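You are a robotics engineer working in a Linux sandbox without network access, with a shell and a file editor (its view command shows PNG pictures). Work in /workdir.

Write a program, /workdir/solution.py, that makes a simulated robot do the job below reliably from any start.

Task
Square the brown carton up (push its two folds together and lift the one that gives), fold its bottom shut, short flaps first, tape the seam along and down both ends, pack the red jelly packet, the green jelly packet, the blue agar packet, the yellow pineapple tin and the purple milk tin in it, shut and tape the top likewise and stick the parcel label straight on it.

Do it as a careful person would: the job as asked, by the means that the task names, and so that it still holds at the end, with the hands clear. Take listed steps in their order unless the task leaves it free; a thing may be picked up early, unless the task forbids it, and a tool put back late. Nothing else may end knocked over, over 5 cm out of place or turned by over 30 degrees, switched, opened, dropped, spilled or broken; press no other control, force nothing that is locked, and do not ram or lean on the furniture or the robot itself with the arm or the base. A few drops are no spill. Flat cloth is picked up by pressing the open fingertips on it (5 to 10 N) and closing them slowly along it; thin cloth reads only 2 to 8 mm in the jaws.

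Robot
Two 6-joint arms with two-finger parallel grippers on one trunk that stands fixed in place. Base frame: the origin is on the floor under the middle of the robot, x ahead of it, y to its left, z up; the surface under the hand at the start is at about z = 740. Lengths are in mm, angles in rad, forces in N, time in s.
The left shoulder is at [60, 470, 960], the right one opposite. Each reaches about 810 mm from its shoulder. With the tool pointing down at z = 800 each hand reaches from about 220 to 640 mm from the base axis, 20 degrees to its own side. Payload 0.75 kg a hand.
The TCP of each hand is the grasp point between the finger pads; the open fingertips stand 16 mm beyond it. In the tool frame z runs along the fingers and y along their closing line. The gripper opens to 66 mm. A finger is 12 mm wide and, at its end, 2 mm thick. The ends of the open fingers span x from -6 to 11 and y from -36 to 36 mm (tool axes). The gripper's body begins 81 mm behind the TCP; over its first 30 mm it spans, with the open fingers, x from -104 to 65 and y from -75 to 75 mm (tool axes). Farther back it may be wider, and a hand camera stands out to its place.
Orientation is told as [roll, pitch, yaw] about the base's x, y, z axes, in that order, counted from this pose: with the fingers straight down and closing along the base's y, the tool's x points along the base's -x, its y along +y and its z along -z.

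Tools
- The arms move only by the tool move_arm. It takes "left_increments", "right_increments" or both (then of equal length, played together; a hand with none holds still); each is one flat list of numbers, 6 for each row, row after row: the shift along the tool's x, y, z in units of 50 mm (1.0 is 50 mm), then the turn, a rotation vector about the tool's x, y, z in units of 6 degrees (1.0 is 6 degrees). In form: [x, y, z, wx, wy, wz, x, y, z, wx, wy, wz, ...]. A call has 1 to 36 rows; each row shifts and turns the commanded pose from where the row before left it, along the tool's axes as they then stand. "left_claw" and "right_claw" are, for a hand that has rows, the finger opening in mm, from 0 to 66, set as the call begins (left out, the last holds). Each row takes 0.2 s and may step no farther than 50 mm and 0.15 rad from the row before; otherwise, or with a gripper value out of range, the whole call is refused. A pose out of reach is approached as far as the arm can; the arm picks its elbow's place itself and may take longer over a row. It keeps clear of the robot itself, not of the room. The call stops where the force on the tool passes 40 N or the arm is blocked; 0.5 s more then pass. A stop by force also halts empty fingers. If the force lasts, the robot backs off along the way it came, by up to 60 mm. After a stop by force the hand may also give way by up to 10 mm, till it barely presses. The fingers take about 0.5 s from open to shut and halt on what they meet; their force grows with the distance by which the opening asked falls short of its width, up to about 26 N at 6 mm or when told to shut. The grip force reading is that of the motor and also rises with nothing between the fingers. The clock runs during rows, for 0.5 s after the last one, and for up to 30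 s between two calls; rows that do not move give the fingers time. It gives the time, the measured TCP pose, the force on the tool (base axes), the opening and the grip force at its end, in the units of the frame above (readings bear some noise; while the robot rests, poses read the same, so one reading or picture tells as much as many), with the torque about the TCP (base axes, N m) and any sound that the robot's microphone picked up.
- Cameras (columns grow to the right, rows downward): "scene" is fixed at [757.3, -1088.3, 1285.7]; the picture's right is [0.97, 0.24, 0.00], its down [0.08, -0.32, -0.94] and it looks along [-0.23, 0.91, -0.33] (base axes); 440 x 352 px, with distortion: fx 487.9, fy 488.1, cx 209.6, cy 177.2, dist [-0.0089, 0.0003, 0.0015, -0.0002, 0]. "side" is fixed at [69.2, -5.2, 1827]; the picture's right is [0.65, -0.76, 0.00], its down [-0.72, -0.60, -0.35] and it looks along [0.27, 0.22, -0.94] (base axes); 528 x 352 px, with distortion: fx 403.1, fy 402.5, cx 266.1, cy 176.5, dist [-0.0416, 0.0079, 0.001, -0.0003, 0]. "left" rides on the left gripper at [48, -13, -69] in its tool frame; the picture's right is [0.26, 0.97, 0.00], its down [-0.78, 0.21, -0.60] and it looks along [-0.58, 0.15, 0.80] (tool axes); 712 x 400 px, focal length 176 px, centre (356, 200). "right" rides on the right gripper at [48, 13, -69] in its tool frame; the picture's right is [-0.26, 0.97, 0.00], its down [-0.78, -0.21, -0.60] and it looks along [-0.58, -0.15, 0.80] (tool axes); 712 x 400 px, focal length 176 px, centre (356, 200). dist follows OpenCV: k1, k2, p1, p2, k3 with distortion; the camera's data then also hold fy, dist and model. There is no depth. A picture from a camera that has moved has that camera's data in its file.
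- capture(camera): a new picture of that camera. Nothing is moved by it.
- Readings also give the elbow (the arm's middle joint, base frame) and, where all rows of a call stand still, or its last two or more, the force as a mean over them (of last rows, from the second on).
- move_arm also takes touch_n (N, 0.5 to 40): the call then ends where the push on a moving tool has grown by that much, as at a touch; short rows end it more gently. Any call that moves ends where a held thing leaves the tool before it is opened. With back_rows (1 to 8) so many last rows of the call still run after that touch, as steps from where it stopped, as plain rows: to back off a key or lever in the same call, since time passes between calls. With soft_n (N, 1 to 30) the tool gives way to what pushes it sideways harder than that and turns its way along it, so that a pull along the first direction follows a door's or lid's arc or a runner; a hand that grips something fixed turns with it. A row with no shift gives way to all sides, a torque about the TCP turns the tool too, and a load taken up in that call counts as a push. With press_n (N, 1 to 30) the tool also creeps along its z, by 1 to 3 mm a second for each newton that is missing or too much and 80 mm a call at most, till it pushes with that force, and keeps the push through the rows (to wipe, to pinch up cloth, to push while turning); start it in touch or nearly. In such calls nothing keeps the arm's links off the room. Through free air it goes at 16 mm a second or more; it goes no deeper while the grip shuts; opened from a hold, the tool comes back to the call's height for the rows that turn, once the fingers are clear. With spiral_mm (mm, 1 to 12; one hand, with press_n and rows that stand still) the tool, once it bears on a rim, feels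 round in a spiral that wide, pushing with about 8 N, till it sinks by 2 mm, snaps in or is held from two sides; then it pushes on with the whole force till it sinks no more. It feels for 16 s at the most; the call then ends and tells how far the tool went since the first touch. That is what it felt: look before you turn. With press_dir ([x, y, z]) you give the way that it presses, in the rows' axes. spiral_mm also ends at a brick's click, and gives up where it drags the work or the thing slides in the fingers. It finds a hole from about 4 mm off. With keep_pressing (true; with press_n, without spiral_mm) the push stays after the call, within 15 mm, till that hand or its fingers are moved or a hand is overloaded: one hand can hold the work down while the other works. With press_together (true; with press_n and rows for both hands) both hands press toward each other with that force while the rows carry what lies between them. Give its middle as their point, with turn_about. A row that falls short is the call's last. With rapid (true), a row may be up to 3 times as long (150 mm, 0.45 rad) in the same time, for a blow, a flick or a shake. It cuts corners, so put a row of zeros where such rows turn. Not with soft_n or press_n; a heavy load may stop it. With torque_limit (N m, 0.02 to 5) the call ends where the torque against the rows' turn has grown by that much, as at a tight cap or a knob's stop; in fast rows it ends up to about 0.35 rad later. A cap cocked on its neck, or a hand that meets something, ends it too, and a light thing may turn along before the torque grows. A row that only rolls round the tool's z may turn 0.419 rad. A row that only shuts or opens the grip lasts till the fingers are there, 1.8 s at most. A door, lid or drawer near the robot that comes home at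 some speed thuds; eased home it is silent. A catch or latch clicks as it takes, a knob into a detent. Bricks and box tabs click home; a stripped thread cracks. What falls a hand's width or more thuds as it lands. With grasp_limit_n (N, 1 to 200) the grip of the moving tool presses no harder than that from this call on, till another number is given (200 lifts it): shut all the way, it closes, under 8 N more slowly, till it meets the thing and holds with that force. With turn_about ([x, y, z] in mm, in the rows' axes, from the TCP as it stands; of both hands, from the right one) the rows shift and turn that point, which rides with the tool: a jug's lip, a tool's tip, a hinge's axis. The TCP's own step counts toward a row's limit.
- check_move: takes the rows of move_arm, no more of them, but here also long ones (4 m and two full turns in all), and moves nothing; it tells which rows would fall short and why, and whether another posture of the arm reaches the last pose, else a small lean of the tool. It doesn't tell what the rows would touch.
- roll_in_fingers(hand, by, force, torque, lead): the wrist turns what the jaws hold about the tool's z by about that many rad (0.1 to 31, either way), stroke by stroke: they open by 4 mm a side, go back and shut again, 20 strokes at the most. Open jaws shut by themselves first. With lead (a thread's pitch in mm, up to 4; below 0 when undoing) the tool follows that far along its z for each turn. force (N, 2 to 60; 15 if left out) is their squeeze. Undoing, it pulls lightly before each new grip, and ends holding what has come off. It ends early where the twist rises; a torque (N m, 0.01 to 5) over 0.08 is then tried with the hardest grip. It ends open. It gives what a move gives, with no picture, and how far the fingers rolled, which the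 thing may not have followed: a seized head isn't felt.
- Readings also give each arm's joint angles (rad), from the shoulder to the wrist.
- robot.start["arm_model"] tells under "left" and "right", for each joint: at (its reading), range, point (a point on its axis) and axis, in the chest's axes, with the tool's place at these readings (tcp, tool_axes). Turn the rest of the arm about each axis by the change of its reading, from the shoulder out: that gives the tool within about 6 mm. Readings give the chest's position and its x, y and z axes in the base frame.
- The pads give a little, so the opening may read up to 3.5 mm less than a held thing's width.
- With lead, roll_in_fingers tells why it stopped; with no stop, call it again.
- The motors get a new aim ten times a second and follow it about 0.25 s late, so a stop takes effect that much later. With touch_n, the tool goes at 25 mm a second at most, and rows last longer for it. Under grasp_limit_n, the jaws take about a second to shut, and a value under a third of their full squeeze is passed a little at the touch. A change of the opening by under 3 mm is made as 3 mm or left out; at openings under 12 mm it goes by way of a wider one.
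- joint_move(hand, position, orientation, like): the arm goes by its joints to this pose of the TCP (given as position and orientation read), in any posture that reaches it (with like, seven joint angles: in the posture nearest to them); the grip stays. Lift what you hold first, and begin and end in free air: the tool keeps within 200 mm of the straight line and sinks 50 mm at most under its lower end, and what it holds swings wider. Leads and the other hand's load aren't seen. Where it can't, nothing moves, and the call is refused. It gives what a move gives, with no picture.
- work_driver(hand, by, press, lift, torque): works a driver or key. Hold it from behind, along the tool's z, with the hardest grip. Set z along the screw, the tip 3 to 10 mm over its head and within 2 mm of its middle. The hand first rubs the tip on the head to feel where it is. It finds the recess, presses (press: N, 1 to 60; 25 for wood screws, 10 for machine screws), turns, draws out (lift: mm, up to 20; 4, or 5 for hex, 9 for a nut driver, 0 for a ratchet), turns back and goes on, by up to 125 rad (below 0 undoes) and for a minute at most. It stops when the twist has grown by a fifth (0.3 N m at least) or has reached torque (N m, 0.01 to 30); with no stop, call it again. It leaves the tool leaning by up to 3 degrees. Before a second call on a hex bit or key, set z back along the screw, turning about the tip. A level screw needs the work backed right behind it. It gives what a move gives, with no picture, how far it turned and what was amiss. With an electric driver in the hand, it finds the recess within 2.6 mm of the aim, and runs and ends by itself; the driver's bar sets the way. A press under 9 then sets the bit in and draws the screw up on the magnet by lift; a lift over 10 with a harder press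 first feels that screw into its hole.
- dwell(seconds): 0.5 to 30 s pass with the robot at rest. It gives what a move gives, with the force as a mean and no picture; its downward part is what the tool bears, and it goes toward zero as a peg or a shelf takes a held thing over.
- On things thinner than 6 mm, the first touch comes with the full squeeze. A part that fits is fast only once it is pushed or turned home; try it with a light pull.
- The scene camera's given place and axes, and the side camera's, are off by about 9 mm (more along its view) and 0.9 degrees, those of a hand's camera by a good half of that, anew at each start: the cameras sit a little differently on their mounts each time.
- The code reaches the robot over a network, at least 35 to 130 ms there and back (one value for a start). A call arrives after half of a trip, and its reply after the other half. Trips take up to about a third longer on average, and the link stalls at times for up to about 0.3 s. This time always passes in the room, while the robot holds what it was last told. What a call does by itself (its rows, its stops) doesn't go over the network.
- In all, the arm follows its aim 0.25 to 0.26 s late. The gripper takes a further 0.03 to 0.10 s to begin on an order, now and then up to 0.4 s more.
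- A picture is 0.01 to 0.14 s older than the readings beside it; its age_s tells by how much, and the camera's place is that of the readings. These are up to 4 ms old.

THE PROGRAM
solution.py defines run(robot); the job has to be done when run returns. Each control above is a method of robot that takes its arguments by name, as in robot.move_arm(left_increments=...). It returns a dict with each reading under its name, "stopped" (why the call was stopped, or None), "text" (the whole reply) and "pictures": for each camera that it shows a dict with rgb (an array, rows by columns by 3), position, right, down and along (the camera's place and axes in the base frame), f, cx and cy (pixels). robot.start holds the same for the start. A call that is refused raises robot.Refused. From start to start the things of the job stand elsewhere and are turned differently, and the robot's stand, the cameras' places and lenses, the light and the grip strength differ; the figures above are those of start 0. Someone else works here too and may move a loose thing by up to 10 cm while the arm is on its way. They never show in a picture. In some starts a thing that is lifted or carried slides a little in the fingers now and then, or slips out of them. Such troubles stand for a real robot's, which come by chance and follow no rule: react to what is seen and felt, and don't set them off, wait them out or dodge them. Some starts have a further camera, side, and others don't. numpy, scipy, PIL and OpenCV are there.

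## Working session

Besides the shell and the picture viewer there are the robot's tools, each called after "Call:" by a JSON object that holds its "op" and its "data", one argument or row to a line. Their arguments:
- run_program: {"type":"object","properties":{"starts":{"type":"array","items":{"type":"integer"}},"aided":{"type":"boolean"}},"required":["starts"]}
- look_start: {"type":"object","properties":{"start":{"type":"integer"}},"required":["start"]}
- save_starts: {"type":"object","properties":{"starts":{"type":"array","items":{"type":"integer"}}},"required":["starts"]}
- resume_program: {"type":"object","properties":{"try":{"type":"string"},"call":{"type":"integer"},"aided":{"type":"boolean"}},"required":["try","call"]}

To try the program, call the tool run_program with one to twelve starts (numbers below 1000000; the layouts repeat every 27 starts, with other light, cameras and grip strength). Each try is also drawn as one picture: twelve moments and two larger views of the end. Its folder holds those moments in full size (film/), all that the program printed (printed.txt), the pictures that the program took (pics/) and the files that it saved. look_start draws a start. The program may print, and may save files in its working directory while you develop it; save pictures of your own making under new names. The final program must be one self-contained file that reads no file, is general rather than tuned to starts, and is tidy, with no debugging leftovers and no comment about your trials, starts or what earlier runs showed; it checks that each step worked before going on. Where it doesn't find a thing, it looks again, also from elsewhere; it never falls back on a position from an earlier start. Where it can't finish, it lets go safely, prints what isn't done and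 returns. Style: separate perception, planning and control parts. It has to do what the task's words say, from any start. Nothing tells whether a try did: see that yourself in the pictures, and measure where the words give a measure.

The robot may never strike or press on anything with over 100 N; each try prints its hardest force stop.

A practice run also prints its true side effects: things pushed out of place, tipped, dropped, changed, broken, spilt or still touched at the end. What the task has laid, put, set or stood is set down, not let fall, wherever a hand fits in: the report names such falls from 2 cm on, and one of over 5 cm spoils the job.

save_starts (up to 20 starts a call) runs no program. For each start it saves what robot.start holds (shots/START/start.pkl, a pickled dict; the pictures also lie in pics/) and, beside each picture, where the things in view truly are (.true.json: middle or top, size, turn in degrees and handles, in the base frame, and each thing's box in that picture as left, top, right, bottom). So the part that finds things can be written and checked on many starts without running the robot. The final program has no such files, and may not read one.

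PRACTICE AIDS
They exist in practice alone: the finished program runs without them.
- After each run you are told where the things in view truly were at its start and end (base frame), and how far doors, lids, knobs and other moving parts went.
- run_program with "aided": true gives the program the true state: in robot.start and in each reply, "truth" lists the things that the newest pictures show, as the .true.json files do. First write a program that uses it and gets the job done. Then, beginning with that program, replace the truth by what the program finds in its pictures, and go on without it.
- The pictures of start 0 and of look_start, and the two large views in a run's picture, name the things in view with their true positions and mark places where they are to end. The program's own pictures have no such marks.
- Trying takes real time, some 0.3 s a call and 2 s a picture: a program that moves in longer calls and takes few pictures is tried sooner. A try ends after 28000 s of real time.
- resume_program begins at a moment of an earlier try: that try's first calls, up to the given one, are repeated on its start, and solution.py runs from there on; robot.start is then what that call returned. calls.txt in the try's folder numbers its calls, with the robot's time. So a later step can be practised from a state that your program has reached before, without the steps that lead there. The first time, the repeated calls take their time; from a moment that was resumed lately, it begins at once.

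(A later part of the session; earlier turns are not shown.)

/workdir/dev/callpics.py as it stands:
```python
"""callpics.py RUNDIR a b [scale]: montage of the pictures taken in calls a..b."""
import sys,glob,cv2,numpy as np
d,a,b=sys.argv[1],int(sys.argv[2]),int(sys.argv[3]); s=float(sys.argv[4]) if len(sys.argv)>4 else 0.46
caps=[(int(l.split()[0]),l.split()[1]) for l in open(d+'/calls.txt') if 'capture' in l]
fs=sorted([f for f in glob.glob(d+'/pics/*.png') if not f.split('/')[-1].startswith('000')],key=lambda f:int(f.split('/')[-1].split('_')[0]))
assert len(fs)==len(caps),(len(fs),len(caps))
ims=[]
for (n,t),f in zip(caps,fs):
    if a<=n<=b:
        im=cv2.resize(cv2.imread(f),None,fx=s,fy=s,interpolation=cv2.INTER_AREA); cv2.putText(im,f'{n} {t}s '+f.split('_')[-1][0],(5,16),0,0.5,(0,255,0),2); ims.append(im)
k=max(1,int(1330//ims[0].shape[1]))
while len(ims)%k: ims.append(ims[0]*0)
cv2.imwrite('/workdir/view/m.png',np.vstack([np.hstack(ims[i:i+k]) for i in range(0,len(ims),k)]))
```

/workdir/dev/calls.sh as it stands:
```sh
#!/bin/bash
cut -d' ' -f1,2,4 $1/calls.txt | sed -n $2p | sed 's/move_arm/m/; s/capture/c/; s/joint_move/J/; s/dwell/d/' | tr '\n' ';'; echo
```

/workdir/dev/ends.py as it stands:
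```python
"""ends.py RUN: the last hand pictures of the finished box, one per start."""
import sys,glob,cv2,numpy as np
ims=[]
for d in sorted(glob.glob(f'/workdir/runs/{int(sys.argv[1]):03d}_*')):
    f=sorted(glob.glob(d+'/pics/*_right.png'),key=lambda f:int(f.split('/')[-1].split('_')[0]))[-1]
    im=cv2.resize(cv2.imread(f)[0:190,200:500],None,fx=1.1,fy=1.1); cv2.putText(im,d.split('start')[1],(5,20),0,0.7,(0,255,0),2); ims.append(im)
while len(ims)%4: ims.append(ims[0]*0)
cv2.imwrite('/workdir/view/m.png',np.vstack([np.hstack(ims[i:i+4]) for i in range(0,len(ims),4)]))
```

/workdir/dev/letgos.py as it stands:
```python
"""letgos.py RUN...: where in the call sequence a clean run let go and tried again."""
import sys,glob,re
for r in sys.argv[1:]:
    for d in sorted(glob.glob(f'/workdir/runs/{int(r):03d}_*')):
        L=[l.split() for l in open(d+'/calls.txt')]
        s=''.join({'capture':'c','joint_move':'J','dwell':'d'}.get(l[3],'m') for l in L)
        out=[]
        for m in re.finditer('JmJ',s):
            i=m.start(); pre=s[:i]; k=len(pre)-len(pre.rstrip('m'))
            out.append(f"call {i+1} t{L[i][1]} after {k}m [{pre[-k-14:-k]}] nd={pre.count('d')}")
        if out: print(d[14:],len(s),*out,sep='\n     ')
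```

```bash
cd /workdir && python3 dev/ends.py 187 && ls runs | tail -15 && cmp solution.py x/final_v9.py && wc -l solution.py prog/*.py
```

```text
186_start1095
186_start1096
186_start1097
187_start1087
187_start1098
187_start1099
187_start1100
187_start1101
187_start1102
187_start1103
187_start1104
187_start1105
187_start1106
187_start1107
187_start1108
  2641 solution.py
   179 prog/0_base.py
   786 prog/1_see.py
   772 prog/2_plan.py
   167 prog/3_control.py
   737 prog/4_job.py
  5282 total
```

View /workdir/view/m.png

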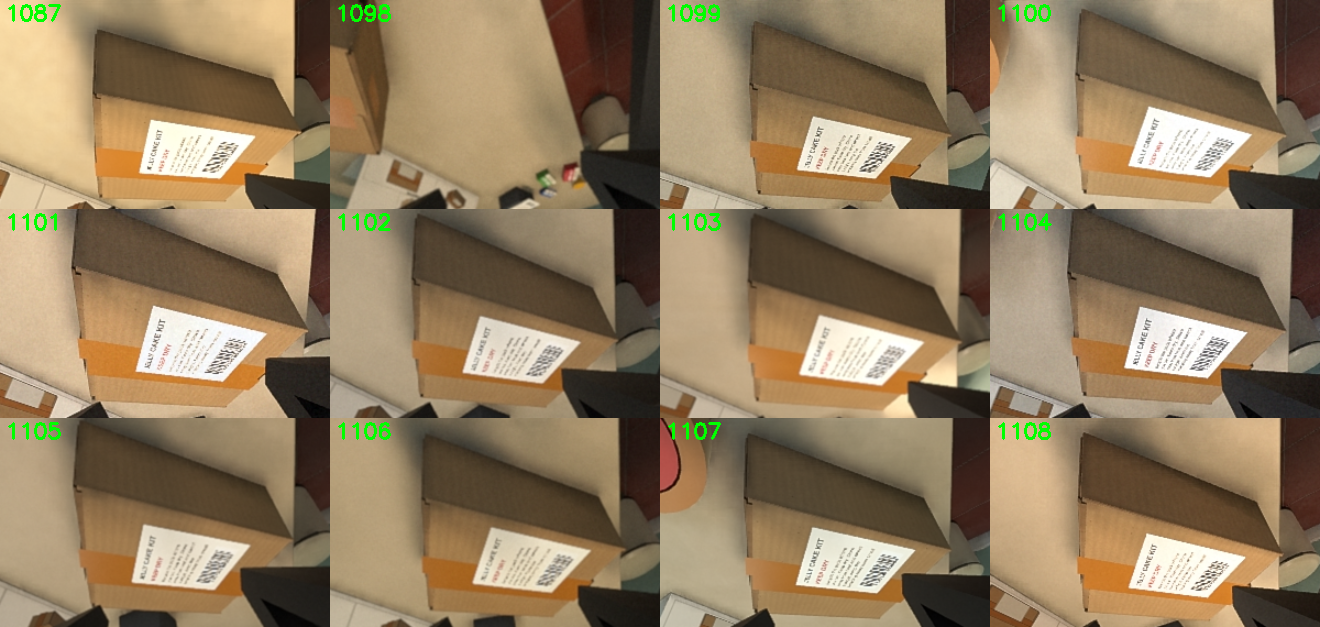

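```bash
cd /workdir && cat runs/187_start1098/printed.txt; dev/calls.sh runs/187_start1098 190,246 | cut -c1-230; ls runs/187_start1098/pics | tail -30
```

```text
Could not tape the bottom: the box is not to be found.
Not done: tape the bottom; turn the box over; pack the goods; fold the top shut; tape the top; put the tape gun back; stick the label on.
190 433.4 m;191 437.8 m;192 440.7 m;193 441.9 m;194 443.5 m;195 449.2 m;196 451.6 m;197 451.7 c;198 453.9 m;199 454.0 c;200 456.0 m;201 463.0 m;202 469.5 m;203 471.9 m;204 474.5 m;205 478.2 m;206 480.0 m;207 481.2 m;208 485.4 m;20
226_right.json
226_right.png
236_left.json
236_left.png
238_left.json
238_left.png
267_left.json
267_left.png
268_right.json
268_right.png
270_left.json
270_left.png
271_right.json
271_right.png
273_left.json
273_left.png
274_right.json
274_right.png
277_left.json
277_left.png
278_right.json
278_right.png
280_left.json
280_left.png
281_right.json
281_right.png
283_left.json
283_left.png
284_right.json
284_right.png
```

```bash
cd /workdir && python3 dev/letgos.py 187 | cut -c1-220; grep -n "^def \|^class \|    def " prog/4_job.py
```

```text
187_start1087
     488
     call 264 t604.1 after 3m [mmccmcmcmmmmmc] nd=1
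     call 301 t655.2 after 6m [mccmccmcmmmmmc] nd=1
     call 367 t790.8 after 3m [cmmmccmmmmmmmc] nd=1
187_start1098
     246
     call 133 t295.0 after 8m [mccmcmmmmmmmmc] nd=1
     call 244 t567.3 after 2m [ccmccmccmccmcc] nd=1
187_start1102
     415
     call 190 t470.9 after 4m [mccmmmmmmmccmc] nd=1
     call 362 t877.4 after 6m [mmmmmmccmccmmc] nd=2
187_start1108
     392
     call 249 t571.8 after 6m [mmmmmcmmmmmcmc] nd=1
15:class Job:
18:    def __init__(self, robot):
25:    def steps(self):
35:    def repeat(self, failure, act, done, tries=TRIES):
47:    def let_go(self):
68:    def look(self, ways, height=0):
73:    def sweep(self, postures, height=0, hands=HANDS):
78:    def search(self, find, glances, height, tries=len(GLANCES)):
87:    def follow_up(self, find, glances, spot, height):
95:    def survey(self):
96:        def act(number):
108:        def likeliest(views, sought, avoid=None):
111:        def done():
117:    def see_gun(self):
118:        def find(views, spot):
124:        def glances(spot, number):
133:    def seek_gun(self):
146:    def tip_gun_over(self, ways):
155:    def check_gun(self):
159:    def gun_lies(self, flipped, spot, distance):
162:    def grasp_gun(self, ways):
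171:    def lower_gun(self, laying, spot, flipped, rescue=False):
196:    def turn_gun_over(self, flipped, target):
198:        def act(number):
211:        def done():
217:    def ready_gun(self):
222:    def park_gun(self):
228:    def return_gun(self):
236:    def see_lying(self):
245:    def bring_carton(self):
247:        def act(number):
255:        def done():
262:    def corner(self, hand):
266:    def span(self):
269:    def take_folds(self, poke):
290:    def break_open(self, poke):
306:    def take_open_folds(self):
311:    def square(self):
312:        def act(number):
328:        def done():
334:    def pinch_flaps(self):
339:    def stand_up(self):
340:        def act(number):
361:    def sees_box(self, *looks, kind='card', hands=HANDS, afar=False):
366:        def glances(number):
374:    def see_box(self, *looks, **options):
378:    def carry_box(self):
389:    def centre_box(self, flaps, distance=18, angle=6, kind='card'):
391:        def act(number):
405:        def done():
412:    def crease_short_flaps(self):
414:        def act(number):
426:        def done():
433:    def fold_bottom(self):
434:        def act(number):
446:    def let_long_flaps_go(self):
450:    def long_flaps_folded(self):
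456:    def take_gun(self):
474:    def put_gun_down(self, rescue=False):
477:    def draw_tape(self, aside, harder):
478:        def roll(states, **options):
500:    def tape(self):
501:        def act(number):
510:        def done():
516:            def taped(more):
525:    def turn_box(self):
526:        def act(number):
539:        def done():
548:    def bend_out(self, long, start=20):
554:    def splay(self):
555:        def act(number):
559:        def done():
564:    def see_good(self, good, astray):
566:        def glances(spot, number):
570:        def options():
584:    def pack(self, good):
585:        def act(number):
609:        def carry(hand, way):
621:        def check_hold(hand):
625:        def done():
636:    def fill(self):
641:    def hold_short_flaps(self):
652:    def hold_far_flap(self):
663:    def fold_top(self):
664:        def act(number):
682:    def see_label(self):
683:        def glances(spot, number):
693:    def stick_label(self):
694:        def act(number):
711:        def stuck():
726:def run(robot):
```

```bash
cd /workdir && sed -n 1,135p prog/4_job.py
```

```text
# ======================================================================================
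# The job
# ======================================================================================

GENTLE, LIGHT, FIRM = 10, 12, 200
BUMP = 20
TRIES = 3
FLAT = 8
UPRIGHT, SPLAYED, AJAR, SHUT = (0,) * 4, (-45,) * 4, (55, 85, 55, 85), (90,) * 4
HALF_FOLDED = [(near, short, far, short) for short in (75, -45) for near, far in product((55, 0, -45), repeat=2)]


class Job:
    """The steps, each of which looks before it acts and checks what it did."""

    def __init__(self, robot):
        self.calibration = Calibration()
        self.arms = Arms(robot, self.calibration)
        self.carton = self.box = self.label = self.gun = self.gun_home = self.gun_place = self.hold = None
        self.shear, self.flaps, self.flipped, self.gun_astray = 2.0, UPRIGHT, False, False
        self.goods, self.views, self.set_down = {}, [], None

    def steps(self):
        return (('find the things', self.survey), ('lay the tape gun ready', self.park_gun),
                ('square the carton up', self.square), ('stand it up', self.stand_up),
                ('fold its bottom shut', self.fold_bottom), ('tape the bottom', self.tape),
                ('turn the box over', self.turn_box), ('pack the goods', self.fill),
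                ('fold the top shut', self.fold_top), ('tape the top', self.tape),
                ('put the tape gun back', self.return_gun), ('stick the label on', self.stick_label))

    # ---- Trying and letting go ---------------------------------------------------------

    def repeat(self, failure, act, done, tries=TRIES):
        """Call act(number) till done() tells that it has worked, and give what that told."""
        for number in range(tries):
            try:
                act(number)
            except Mishap:
                self.let_go()
            result = done()
            if result:
                return result
        raise Trouble(failure)

    def let_go(self):
        """Set down what a hand still holds, open both and lift them clear."""
        arms = self.arms
        for _ in range(TRIES):
            with suppress(Mishap):
                if self.set_down:
                    self.set_down()
                break
        self.set_down = None
        for hand in HANDS:
            arms.carry(hand)
        with suppress(Mishap):
            arms.stay(HANDS, 4, claw=OPEN)
        for hand in sorted(HANDS, key=lambda h: -arms.pose(h).p[2]):
            with suppress(Mishap):
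                arms.move({hand: getting_clear(hand, arms.goal(hand), 260)}, step=15)
            with suppress(Mishap):
                arms.jump(hand, for_hand(hand, REST))

    # ---- Looking -----------------------------------------------------------------------

    def look(self, ways, height=0):
        self.arms.travel(ways, height, claw=OPEN)
        self.views = [self.arms.view(hand) for hand in ways]
        return self.views

    def sweep(self, postures, height=0, hands=HANDS):
        """Pictures from the hands in a series of postures."""
        return [view for n, q in enumerate(postures)
                for view in self.look({hand: at_joints(hand, q) for hand in hands}, 0 if n else height)]

    def search(self, find, glances, height, tries=len(GLANCES)):
        """Look from one place after another till find(views) gives something."""
        for number in range(tries):
            with suppress(Mishap):
                found = find(self.look(glances(number), height))
                if found:
                    return found
        return None

    def follow_up(self, find, glances, spot, height):
        """Look at a thing from close by till it is seen where it was expected; None if it is lost."""
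        for _ in range(TRIES):
            expected, spot = spot, self.search(lambda views: find(views, spot), lambda n: glances(spot, n), height)
            if not spot or spot.distance(expected) < 20:
                return spot
        return None

    def survey(self):
        def act(number):
            postures = [q + vec(-0.12 * number, 0, 0, 0, 0, 0) for q in SURVEY]
            for hand in HANDS:
                self.arms.jump(hand, for_hand(hand, postures[0]))
            views = self.sweep(postures)
            self.carton = calibrate(views, self.calibration)
            self.gun = likeliest(views, sought_gun(False))
            self.label = likeliest(views, sought_label())
            self.goods = {good: likeliest(views, sought_good(good), self.gun if good.kind == 'red' else None)
                          for good in GOODS}
            self.arms.rest(*HANDS)

        def likeliest(views, sought, avoid=None):
            return next(iter(sought.guess(views, avoid=avoid)), None)

        def done():
            return all((self.carton, self.gun, self.label, *self.goods.values()))
        self.repeat('not all of them are to be seen', act, done)

    # ---- The tape gun on the table -----------------------------------------------------

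    def see_gun(self):
        def find(views, spot):
            found = find_gun(views, spot, self.flipped)
            if found:
                self.flipped = found[1]
            return found and found[0]

        def glances(spot, number):
            handle = spot.at(95 if self.flipped else -75, 0, GUN_AXIS)
            return {'right': glance(handle, aim(spot.yaw, 0), (0, 0, 90), number)}
        found = not self.gun_astray and self.follow_up(find, glances, self.gun, 200)
        if found:
            self.gun = found
        else:
            self.seek_gun()

    def seek_gun(self):
        """Look for the gun from high up; one that stands on its roll is tipped onto its side."""
        self.gun_astray = True
```

```bash
cd /workdir && sed -n 334,562p prog/4_job.py
```

```text
    def pinch_flaps(self):
        self.arms.stay(HANDS, 7, claw=0, grip=LIGHT)
        if min(map(self.arms.gap, HANDS)) < BOARD / 3:
            raise Mishap('the fingers missed a flap')

    def stand_up(self):
        def act(number):
            if number:
                self.see_lying()
                if self.shear < 55:
                    self.square()
            tube = self.carton.shifted(u=WIDTH / 2 * cos(self.shear))
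            ways = to_lying_flaps(tube)
            arms.travel(ways[0], 260, claw=40)
            arms.move(both(ways[1:-1]))
            arms.move(ways[-1], step=10)
            self.pinch_flaps()
            arms.move(tumbling(tube, STOOD_UP), step=15)
            arms.move(pinch(STOOD_UP, STANDING - 2, tilt=-25), step=5)
            arms.stay(HANDS, 4, claw=20)
            self.box = Box(STOOD_UP, STANDING)
            self.carry_box()
        arms, self.box = self.arms, Box(STOOD_UP, STANDING)
        self.repeat('the carton does not stand', act, lambda: self.sees_box(UPRIGHT))

    # ---- The opened box ----------------------------------------------------------------

    def sees_box(self, *looks, kind='card', hands=HANDS, afar=False):
        """Look for the box, its upper flaps at about one of these sets of angles; update its place and theirs."""
        box = self.box
        top = box.top + FLAP * max(0, cos(np.abs(looks[0]).min()))

        def glances(number):
            ways = box_glance(box.spot, top, number, afar)
            return {hand: ways[hand] for hand in hands}
        found = self.search(lambda views: find_box(views, box.spot, box.middle, looks, kind), glances, top + 45)
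        if found:
            self.box, self.flaps = replace(box, spot=found.spot), tuple(found.values[4:])
        return bool(found)

    def see_box(self, *looks, **options):
        if not self.sees_box(*looks, **options):
            raise Trouble('the box is not to be found')

    def carry_box(self):
        """The fingers stand open astride the upright short flaps: take the box to the work place."""
        arms, start, middle = self.arms, self.box.spot, self.box.middle
        arms.move(pinch(start, middle))
        self.pinch_flaps()
        arms.move(carrying(start, WORK, middle), step=10)
        self.box = Box(WORK, middle)
        arms.move(pinch(WORK, middle - 2), step=5)
        arms.stay(HANDS, 4, claw=30)
        arms.move(pinch(WORK, middle, beyond=45))

    def centre_box(self, flaps, distance=18, angle=6, kind='card'):
        """Bring the box back to the work place if it has strayed from it."""
        def act(number):
            box = self.box
            if flaps == UPRIGHT:
                arms.travel(pinch(box.spot, box.middle, beyond=50), box.top + 120, claw=44)
                self.carry_box()
            elif flaps == SPLAYED:
                arms.travel(in_corners(box.spot, 130, 32), CARRYING, claw=4)
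                arms.move(sliding(box.spot, WORK), step=7)
            else:
                ways = shifting(box, WORK)
                arms.travel(ways[0], box.top + 120, claw=OPEN)
                arms.move(both(ways[1:]), step=8)
            self.box = replace(box, spot=WORK)

        def done():
            self.see_box(flaps, kind=kind)
            return self.box.spot.is_near(WORK, distance, angle)
        arms = self.arms
        if not self.box.spot.is_near(WORK, distance, angle):
            self.repeat('the box cannot be brought to the work place', act, done)

    def crease_short_flaps(self):
        """Push them in and pinch them against their walls, so that they stay down."""
        def act(number):
            nonlocal pinched
            pinched, angles = False, self.flaps[1::2]
            self.centre_box(UPRIGHT if max(angles) < 15 else self.flaps)
            arms.travel(firsts(self.box.straddling(OVER_SHORT_FLAP)), 255, claw=OPEN)
            arms.move(self.box.straddling(SHORT_FLAP_IN if min(angles) < 40 else SHORT_FLAP_DOWN), step=12, hold=1)
            if max(arms.lag(hand)[2] for hand in HANDS) < 16:
                arms.stay(HANDS, 11, claw=0, grip=LIGHT)
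                pinched = max(map(arms.gap, HANDS)) < 3 * BOARD
                arms.stay(HANDS, 4, claw=50)
            arms.move(self.box.straddling(OFF_SHORT_FLAP), step=15)

        def done():
            """The outline tells only whether a flap leans in; that it is creased has to be felt."""
            self.see_box(*((0, right, 0, left) for right in (90, 10) for left in (90, 10)))
            return pinched and min(self.flaps[1::2]) > 45
        arms, pinched = self.arms, False
        self.repeat('the short flaps do not stay down', act, done, 2 * TRIES)

    def fold_bottom(self):
        def act(number):
            if max(self.flaps[::2]) < 20:
                self.crease_short_flaps()
            self.centre_box(self.flaps, 30, 8)
            outside = {hand: outside_long(self.box, hand, 100, 56) for hand in HANDS}
            arms.travel(firsts(outside), 270, claw=4)
            arms.move(outside, step=15)
            arms.move({hand: folding_long(self.box, hand, 0) for hand in HANDS}, step=7)
            self.let_long_flaps_go()
        arms = self.arms
        self.repeat('the long flaps do not fold', act, self.long_flaps_folded, TRIES + 1)

    def let_long_flaps_go(self):
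        self.arms.wait(5)
        self.arms.move({hand: off_long(self.box, hand) for hand in HANDS}, step=10)

    def long_flaps_folded(self):
        self.see_box(AJAR, *HALF_FOLDED)
        return min(self.flaps[::2]) > 38 and min(self.flaps[1::2]) > 45

    # ---- Taping ------------------------------------------------------------------------

    def take_gun(self):
        """Pick the gun up and see how it lies in the fingers."""
        arms = self.arms
        self.ready_gun()
        self.grasp_gun(to_handle(self.gun, True, TAPE_GRIP))
        taking = gun_taking(self.gun)
        arms.move({'right': taking[1:-1]}, step=15)
        arms.stay(['right'], 3, claw=0, grip=FIRM)
        arms.move({'right': taking[-1]}, step=15)
        arms.carry('right', Load(GUN_WEIGHT, GUN_MIDDLE))
        self.set_down = partial(self.put_gun_down, rescue=True)
        arms.move({'right': [raised(taking[-1], 40), gun_upright(self.gun), SHOWING_GUN]}, step=20, hold=1)
        self.hold = self.search(lambda views: find_hold(views, arms.pose('right')), gun_glance, 290, TRIES)
        self.check_gun()
        if not self.hold or not fit_to_tape(self.hold):
            raise Mishap('the gun lies badly in the fingers')
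        arms.carry('right', Load(GUN_WEIGHT, GUN_MIDDLE, self.hold.roller))

    def put_gun_down(self, rescue=False):
        self.lower_gun(lambda slid: gun_taking(self.gun_place, slid)[::-1], self.gun_place, True, rescue)

    def draw_tape(self, aside, harder):
        def roll(states, **options):
            arms.move({'right': rolling(box, self.hold, states, aside)}, **options)
        arms, box = self.arms, self.box
        onto_first_end, up_first_end = on_first_end(arms.grip('right'), harder)
        onto_seam, seam_start, along_seam = on_seam(arms.grip('right'), harder)
        arms.travel({'left': landing(box)[0]}, box.top + 100, claw=OPEN)
        arms.move({'left': landing(box)[1:]}, step=6, spin=3.5)
        roll(to_first_end(box))
        roll(onto_first_end, step=5, hold=3)
        roll(up_first_end, step=6)
        roll(OVER_FIRST_EDGE, step=6)
        roll(onto_seam, step=4, hold=2)
        roll(seam_start, step=7)
        arms.move({'left': making_way(box)}, step=10)
        roll(along_seam, step=7)
        arms.move({'left': steadying(box)[:2]}, step=15)
        arms.move({'left': steadying(box)[2:]}, step=4)
        roll(DOWN_SECOND_END, step=5)
        roll(CUTTING, step=5, spin=3)
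        roll(OFF_SECOND_END, step=15)
        arms.move({'left': steadying(box)[1::-1]}, step=12)

    def tape(self):
        def act(number):
            kind = 'taped card' if number else 'card'
            self.centre_box(self.flaps, 35, 8, kind)
            self.take_gun()
            self.see_box(self.flaps, kind=kind, hands=['left'])
            self.draw_tape(*PASSES[number])
            self.arms.move({'right': gun_upright(self.gun_place)}, step=20)
            self.put_gun_down()

        def done():
            if self.gun_astray:
                self.ready_gun()
            self.see_box(SHUT, AJAR, kind='taped card')
            box, views = self.box, self.views

            def taped(more):
                views.extend(more)
                return seam_is_taped(views, box.spot, box.top) and ends_are_taped(views, box.spot, box.top)
            shut = np.mean(self.flaps[::2]) > 66
            return shut and self.search(taped, lambda n: end_glances(box, n), box.top + 45, 2)
        self.repeat('the tape does not hold', act, done, len(PASSES))

    # ---- Turning the box over and filling it -------------------------------------------

    def turn_box(self):
        def act(number):
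            spot = self.box.spot
            ways = to_corners(spot)
            arms.travel(ways[0], 240, claw=OPEN)
            arms.move(both(ways[1:4]), spin=8)
            arms.move(both(ways[4:]), step=10)
            arms.move(by_corners(spot, STANDING, 0, 35, squeeze=12), hold=2)
            arms.move(turning_over(spot, WORK))
            self.box = replace(self.box, spot=turned_over(WORK))
            arms.move(by_corners(WORK, SITTING - 2, 180, -35, squeeze=12), step=5)
            arms.move(both(off_corners(WORK)[:2]), step=7)
            arms.move(off_corners(WORK)[2])

        def done():
            """The outline is the same either way up, but the tape shows only on the shut side."""
            self.box = Box(self.box.spot, SITTING)
            self.see_box(UPRIGHT, kind='taped card')
            return not shows_tape(self.views, self.box.spot, STANDING + SITTING)
        arms = self.arms
        self.repeat('the box does not turn over', act, done)
        self.centre_box(UPRIGHT)

    def bend_out(self, long, start=20):
        ways = splaying(self.box, long, start)
        self.arms.travel(firsts(ways), 200, claw=4)
        self.arms.move({hand: w[1:-1] for hand, w in ways.items()}, step=8, hold=5)
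        self.arms.move({hand: w[-1] for hand, w in ways.items()}, step=15)

    def splay(self):
        def act(number):
            self.bend_out(long=False)
            self.bend_out(long=True)

        def done():
            self.see_box(SPLAYED)
            return max(self.flaps) < -20
        self.repeat('the flaps do not stay out of the way', act, done)
```

```bash
cd /workdir && dev/calls.sh runs/187_start1098 190,246 | tr ';' '\n' | paste -sd' ' | fold -w 200; python3 dev/callpics.py runs/187_start1098 195 246; ls runs/187_start1098 runs/187_start1098/film
```

```text
190 433.4 m 191 437.8 m 192 440.7 m 193 441.9 m 194 443.5 m 195 449.2 m 196 451.6 m 197 451.7 c 198 453.9 m 199 454.0 c 200 456.0 m 201 463.0 m 202 469.5 m 203 471.9 m 204 474.5 m 205 478.2 m 206 480.
0 m 207 481.2 m 208 485.4 m 209 493.2 m 210 495.2 m 211 498.1 m 212 499.5 m 213 507.5 m 214 509.5 m 215 515.1 m 216 518.6 m 217 520.4 m 218 524.0 m 219 525.5 m 220 528.5 m 221 532.8 m 222 534.2 m 223 
535.4 m 224 539.2 m 225 539.2 c 226 539.3 c 227 543.4 m 228 543.5 c 229 543.5 c 230 547.8 m 231 547.8 c 232 547.9 c 233 552.1 m 234 552.1 c 235 552.2 c 236 556.6 m 237 556.6 c 238 556.7 c 239 560.6 m 
240 560.7 c 241 560.8 c 242 564.5 m 243 566.0 m 244 567.3 J 245 568.9 m 246 570.1 J 
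runs/187_start1098:
calls.txt
film
film.png
pics
printed.txt
solution.py

runs/187_start1098/film:
00_0s.png
01_29s.png
02_61s.png
03_85s.png
04_114s.png
05_145s.png
06_185s.png
07_237s.png
08_299s.png
09_374s.png
10_470s.png
11_570s.png
```

View /workdir/view/m.png

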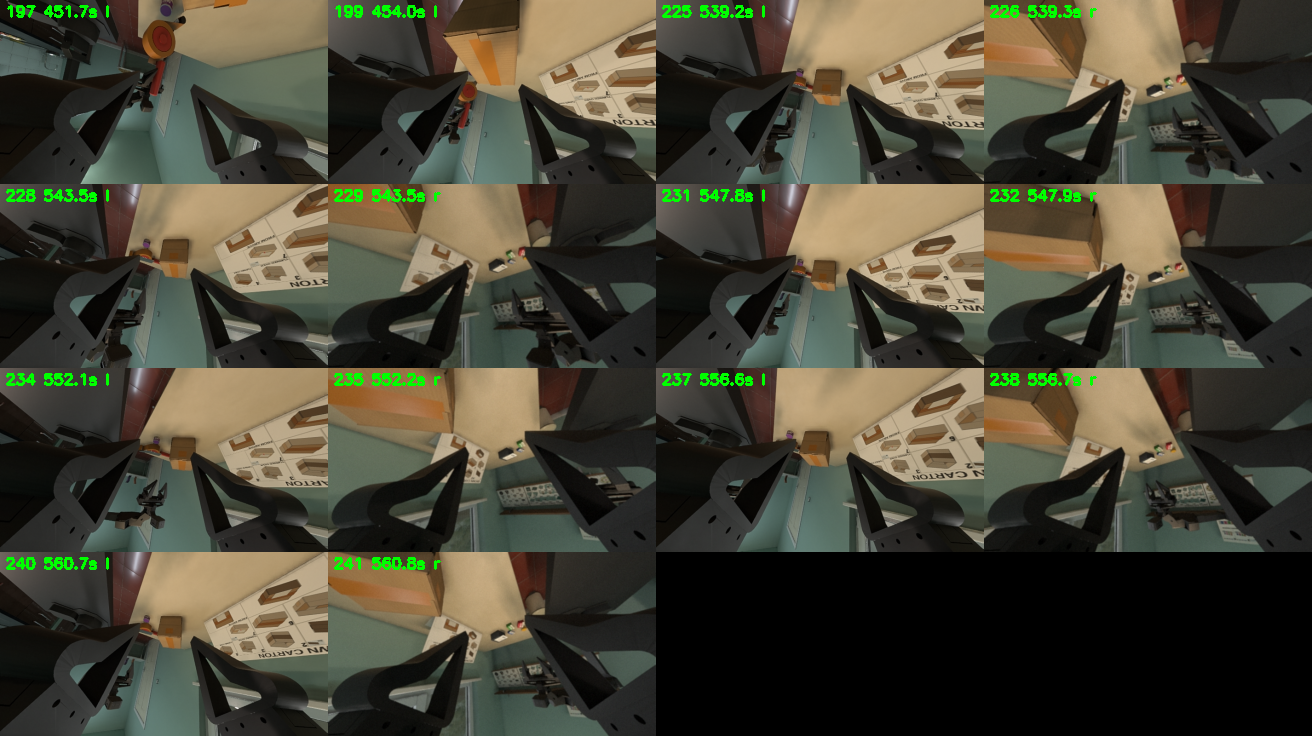

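```bash
cd /workdir && dev/calls.sh runs/187_start1098 85,190 | tr ';' '\n' | paste -sd' ' | fold -w 200; python3 dev/callpics.py runs/187_start1098 85 195; sed -n 135,235p prog/4_job.py
```

```text
85 168.3 m 86 173.4 m 87 175.1 m 88 176.7 m 89 179.2 m 90 182.0 m 91 185.5 m 92 186.7 m 93 188.2 m 94 189.2 m 95 193.4 m 96 193.5 c 97 193.5 c 98 197.9 m 99 202.1 m 100 209.6 m 101 211.2 m 102 213.6 m
 103 217.8 m 104 217.8 c 105 217.9 c 106 224.7 m 107 226.3 m 108 231.1 m 109 236.7 d 110 239.4 m 111 241.8 m 112 241.9 c 113 242.0 c 114 247.8 m 115 247.9 c 116 250.7 m 117 252.7 m 118 257.2 m 119 260
.2 m 120 261.4 m 121 263.0 m 122 268.8 m 123 270.9 m 124 271.0 c 125 272.6 m 126 277.8 m 127 283.8 m 128 287.9 m 129 289.3 m 130 290.5 m 131 291.9 m 132 293.5 m 133 295.0 J 134 298.0 m 135 299.5 J 136
 302.3 m 137 302.3 c 138 302.4 c 139 306.2 m 140 306.3 c 141 309.6 m 142 311.6 m 143 316.0 m 144 319.0 m 145 320.2 m 146 321.8 m 147 327.5 m 148 329.7 m 149 329.8 c 150 332.0 m 151 332.1 c 152 334.5 m
 153 341.5 m 154 347.9 m 155 350.8 m 156 353.4 m 157 357.0 m 158 358.8 m 159 360.0 m 160 364.1 m 161 371.9 m 162 373.9 m 163 376.9 m 164 378.3 m 165 386.1 m 166 387.6 m 167 393.2 m 168 396.8 m 169 398
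.6 m 170 401.9 m 171 403.5 m 172 406.5 m 173 410.7 m 174 412.1 m 175 413.2 m 176 417.0 m 177 417.1 c 178 417.2 c 179 419.2 m 180 419.3 c 181 419.3 c 182 421.2 m 183 421.3 c 184 421.3 c 185 425.3 m 186
 425.4 c 187 428.2 m 188 428.3 c 189 431.4 m 190 433.4 m 
        self.gun_astray = True
        for number in range(2 * TRIES):
            with suppress(Mishap):
                lie, pose = find_fallen_gun(self.sweep(lookouts(number), 290, ['right']))
                if lie and lie.flat:
                    self.gun, self.flipped = Spot(*pose[1][:2], wrap(heading(pose[0][:, 1]) - 90)), lie.flipped
                    return
                if lie:
                    self.tip_gun_over(gun_tipping(*pose, self.gun_place or self.gun))
        raise Trouble('the tape gun cannot be found lying flat')

    def tip_gun_over(self, ways):
        arms = self.arms
        arms.travel({'right': ways[0]}, 290, claw=56)
        arms.move({'right': ways[1]}, step=5, touch=BUMP)
        arms.stay(['right'], 7, claw=0, grip=FIRM)
        arms.move({'right': ways[2:-1]}, step=10)
        arms.stay(['right'], 4, claw=56)
        arms.move({'right': ways[-1]}, step=12)

    def check_gun(self):
        if not 15 < self.arms.gap('right') < 27:
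            raise Mishap('the fingers do not hold the tape gun')

    def gun_lies(self, flipped, spot, distance):
        return self.flipped == flipped and self.gun.is_near(spot, distance, 18)

    def grasp_gun(self, ways):
        """Take the handle lightly, so that the gun can swing in the fingers."""
        self.arms.travel({'right': ways[0]}, 290 if self.gun_astray else 0, claw=GUN_OPENING)
        self.arms.move({'right': ways[1:]}, step=10)
        self.gun_astray = True
        self.arms.stay(['right'], 9, claw=0, grip=LIGHT)
        self.check_gun()
        self.arms.carry('right', Load(GUN_WEIGHT / 3))

    def lower_gun(self, laying, spot, flipped, rescue=False):
        """Feel for the table with the roller, let the gun swing down and let go of it.

        laying(slid) gives the ways for a gun that has slid so far through the fingers.
        """
        arms, touch, slid = self.arms, raised(laying(0)[0], 7 if flipped else 0), 0
        self.check_gun()
        if rescue:
            arms.move({'left': getting_clear('left', arms.goal('left'), 290)}, step=15)
            arms.move({'right': over_the_top('right', arms.goal('right'), highest('right', touch, 345), 390)}, step=20)
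        else:
            arms.move({'right': raised(touch, 50)}, step=20)
        try:
            arms.move({'right': touch}, step=5, touch=BUMP)
        except Stopped:
            self.check_gun()
            slid = np.clip((arms.pose('right').p[2] - touch.p[2]) / sin(65), 0, 85)
        arms.carry('right', Load(GUN_WEIGHT / 3))
        arms.move({'right': laying(slid)[1:]}, step=15, claw=0, grip=LIGHT)
        self.check_gun()
        self.gun, self.flipped, self.set_down, self.gun_astray = spot, flipped, None, False
        arms.carry('right')
        arms.stay(['right'], 4, claw=55)
        arms.shift('right', Z * 60)

    def turn_gun_over(self, flipped, target):
        """Turn the gun end over end till it lies at target, flipped or not; between turns it lies at its place."""
        def act(number):
            over = not self.flipped
            spot = target if over == flipped else self.gun_place
            approach, raising, leaving = gun_picking(for_the_wrist(self.gun), self.flipped)
            lay_down = partial(self.lower_gun, partial(gun_laying, spot, over), spot, over)
            self.grasp_gun(approach)
            arms.move({'right': raising}, step=15)
            arms.stay(['right'], 3, claw=0, grip=FIRM)
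            arms.carry('right', Load(GUN_WEIGHT))
            self.set_down = partial(lay_down, rescue=True)
            arms.move({'right': leaving}, step=20)
            lay_down()

        def done():
            self.see_gun()
            return self.gun_lies(flipped, target, 28)
        arms = self.arms
        self.repeat('the tape gun cannot be turned over', act, done, 2 * TRIES)

    def ready_gun(self):
        self.see_gun()
        if not self.gun_lies(True, self.gun_place, 60):
            self.turn_gun_over(True, self.gun_place)

    def park_gun(self):
        self.see_gun()
        self.gun_home, self.gun_place = self.gun, gun_park(self.goods.values())
        self.turn_gun_over(True, self.gun_place)
        self.arms.rest('right')

    def return_gun(self):
        self.arms.rest('left')
        self.see_gun()
        self.turn_gun_over(False, gun_return(self.gun_home))
        self.arms.rest('right')

    # ---- Setting the carton up ---------------------------------------------------------
```

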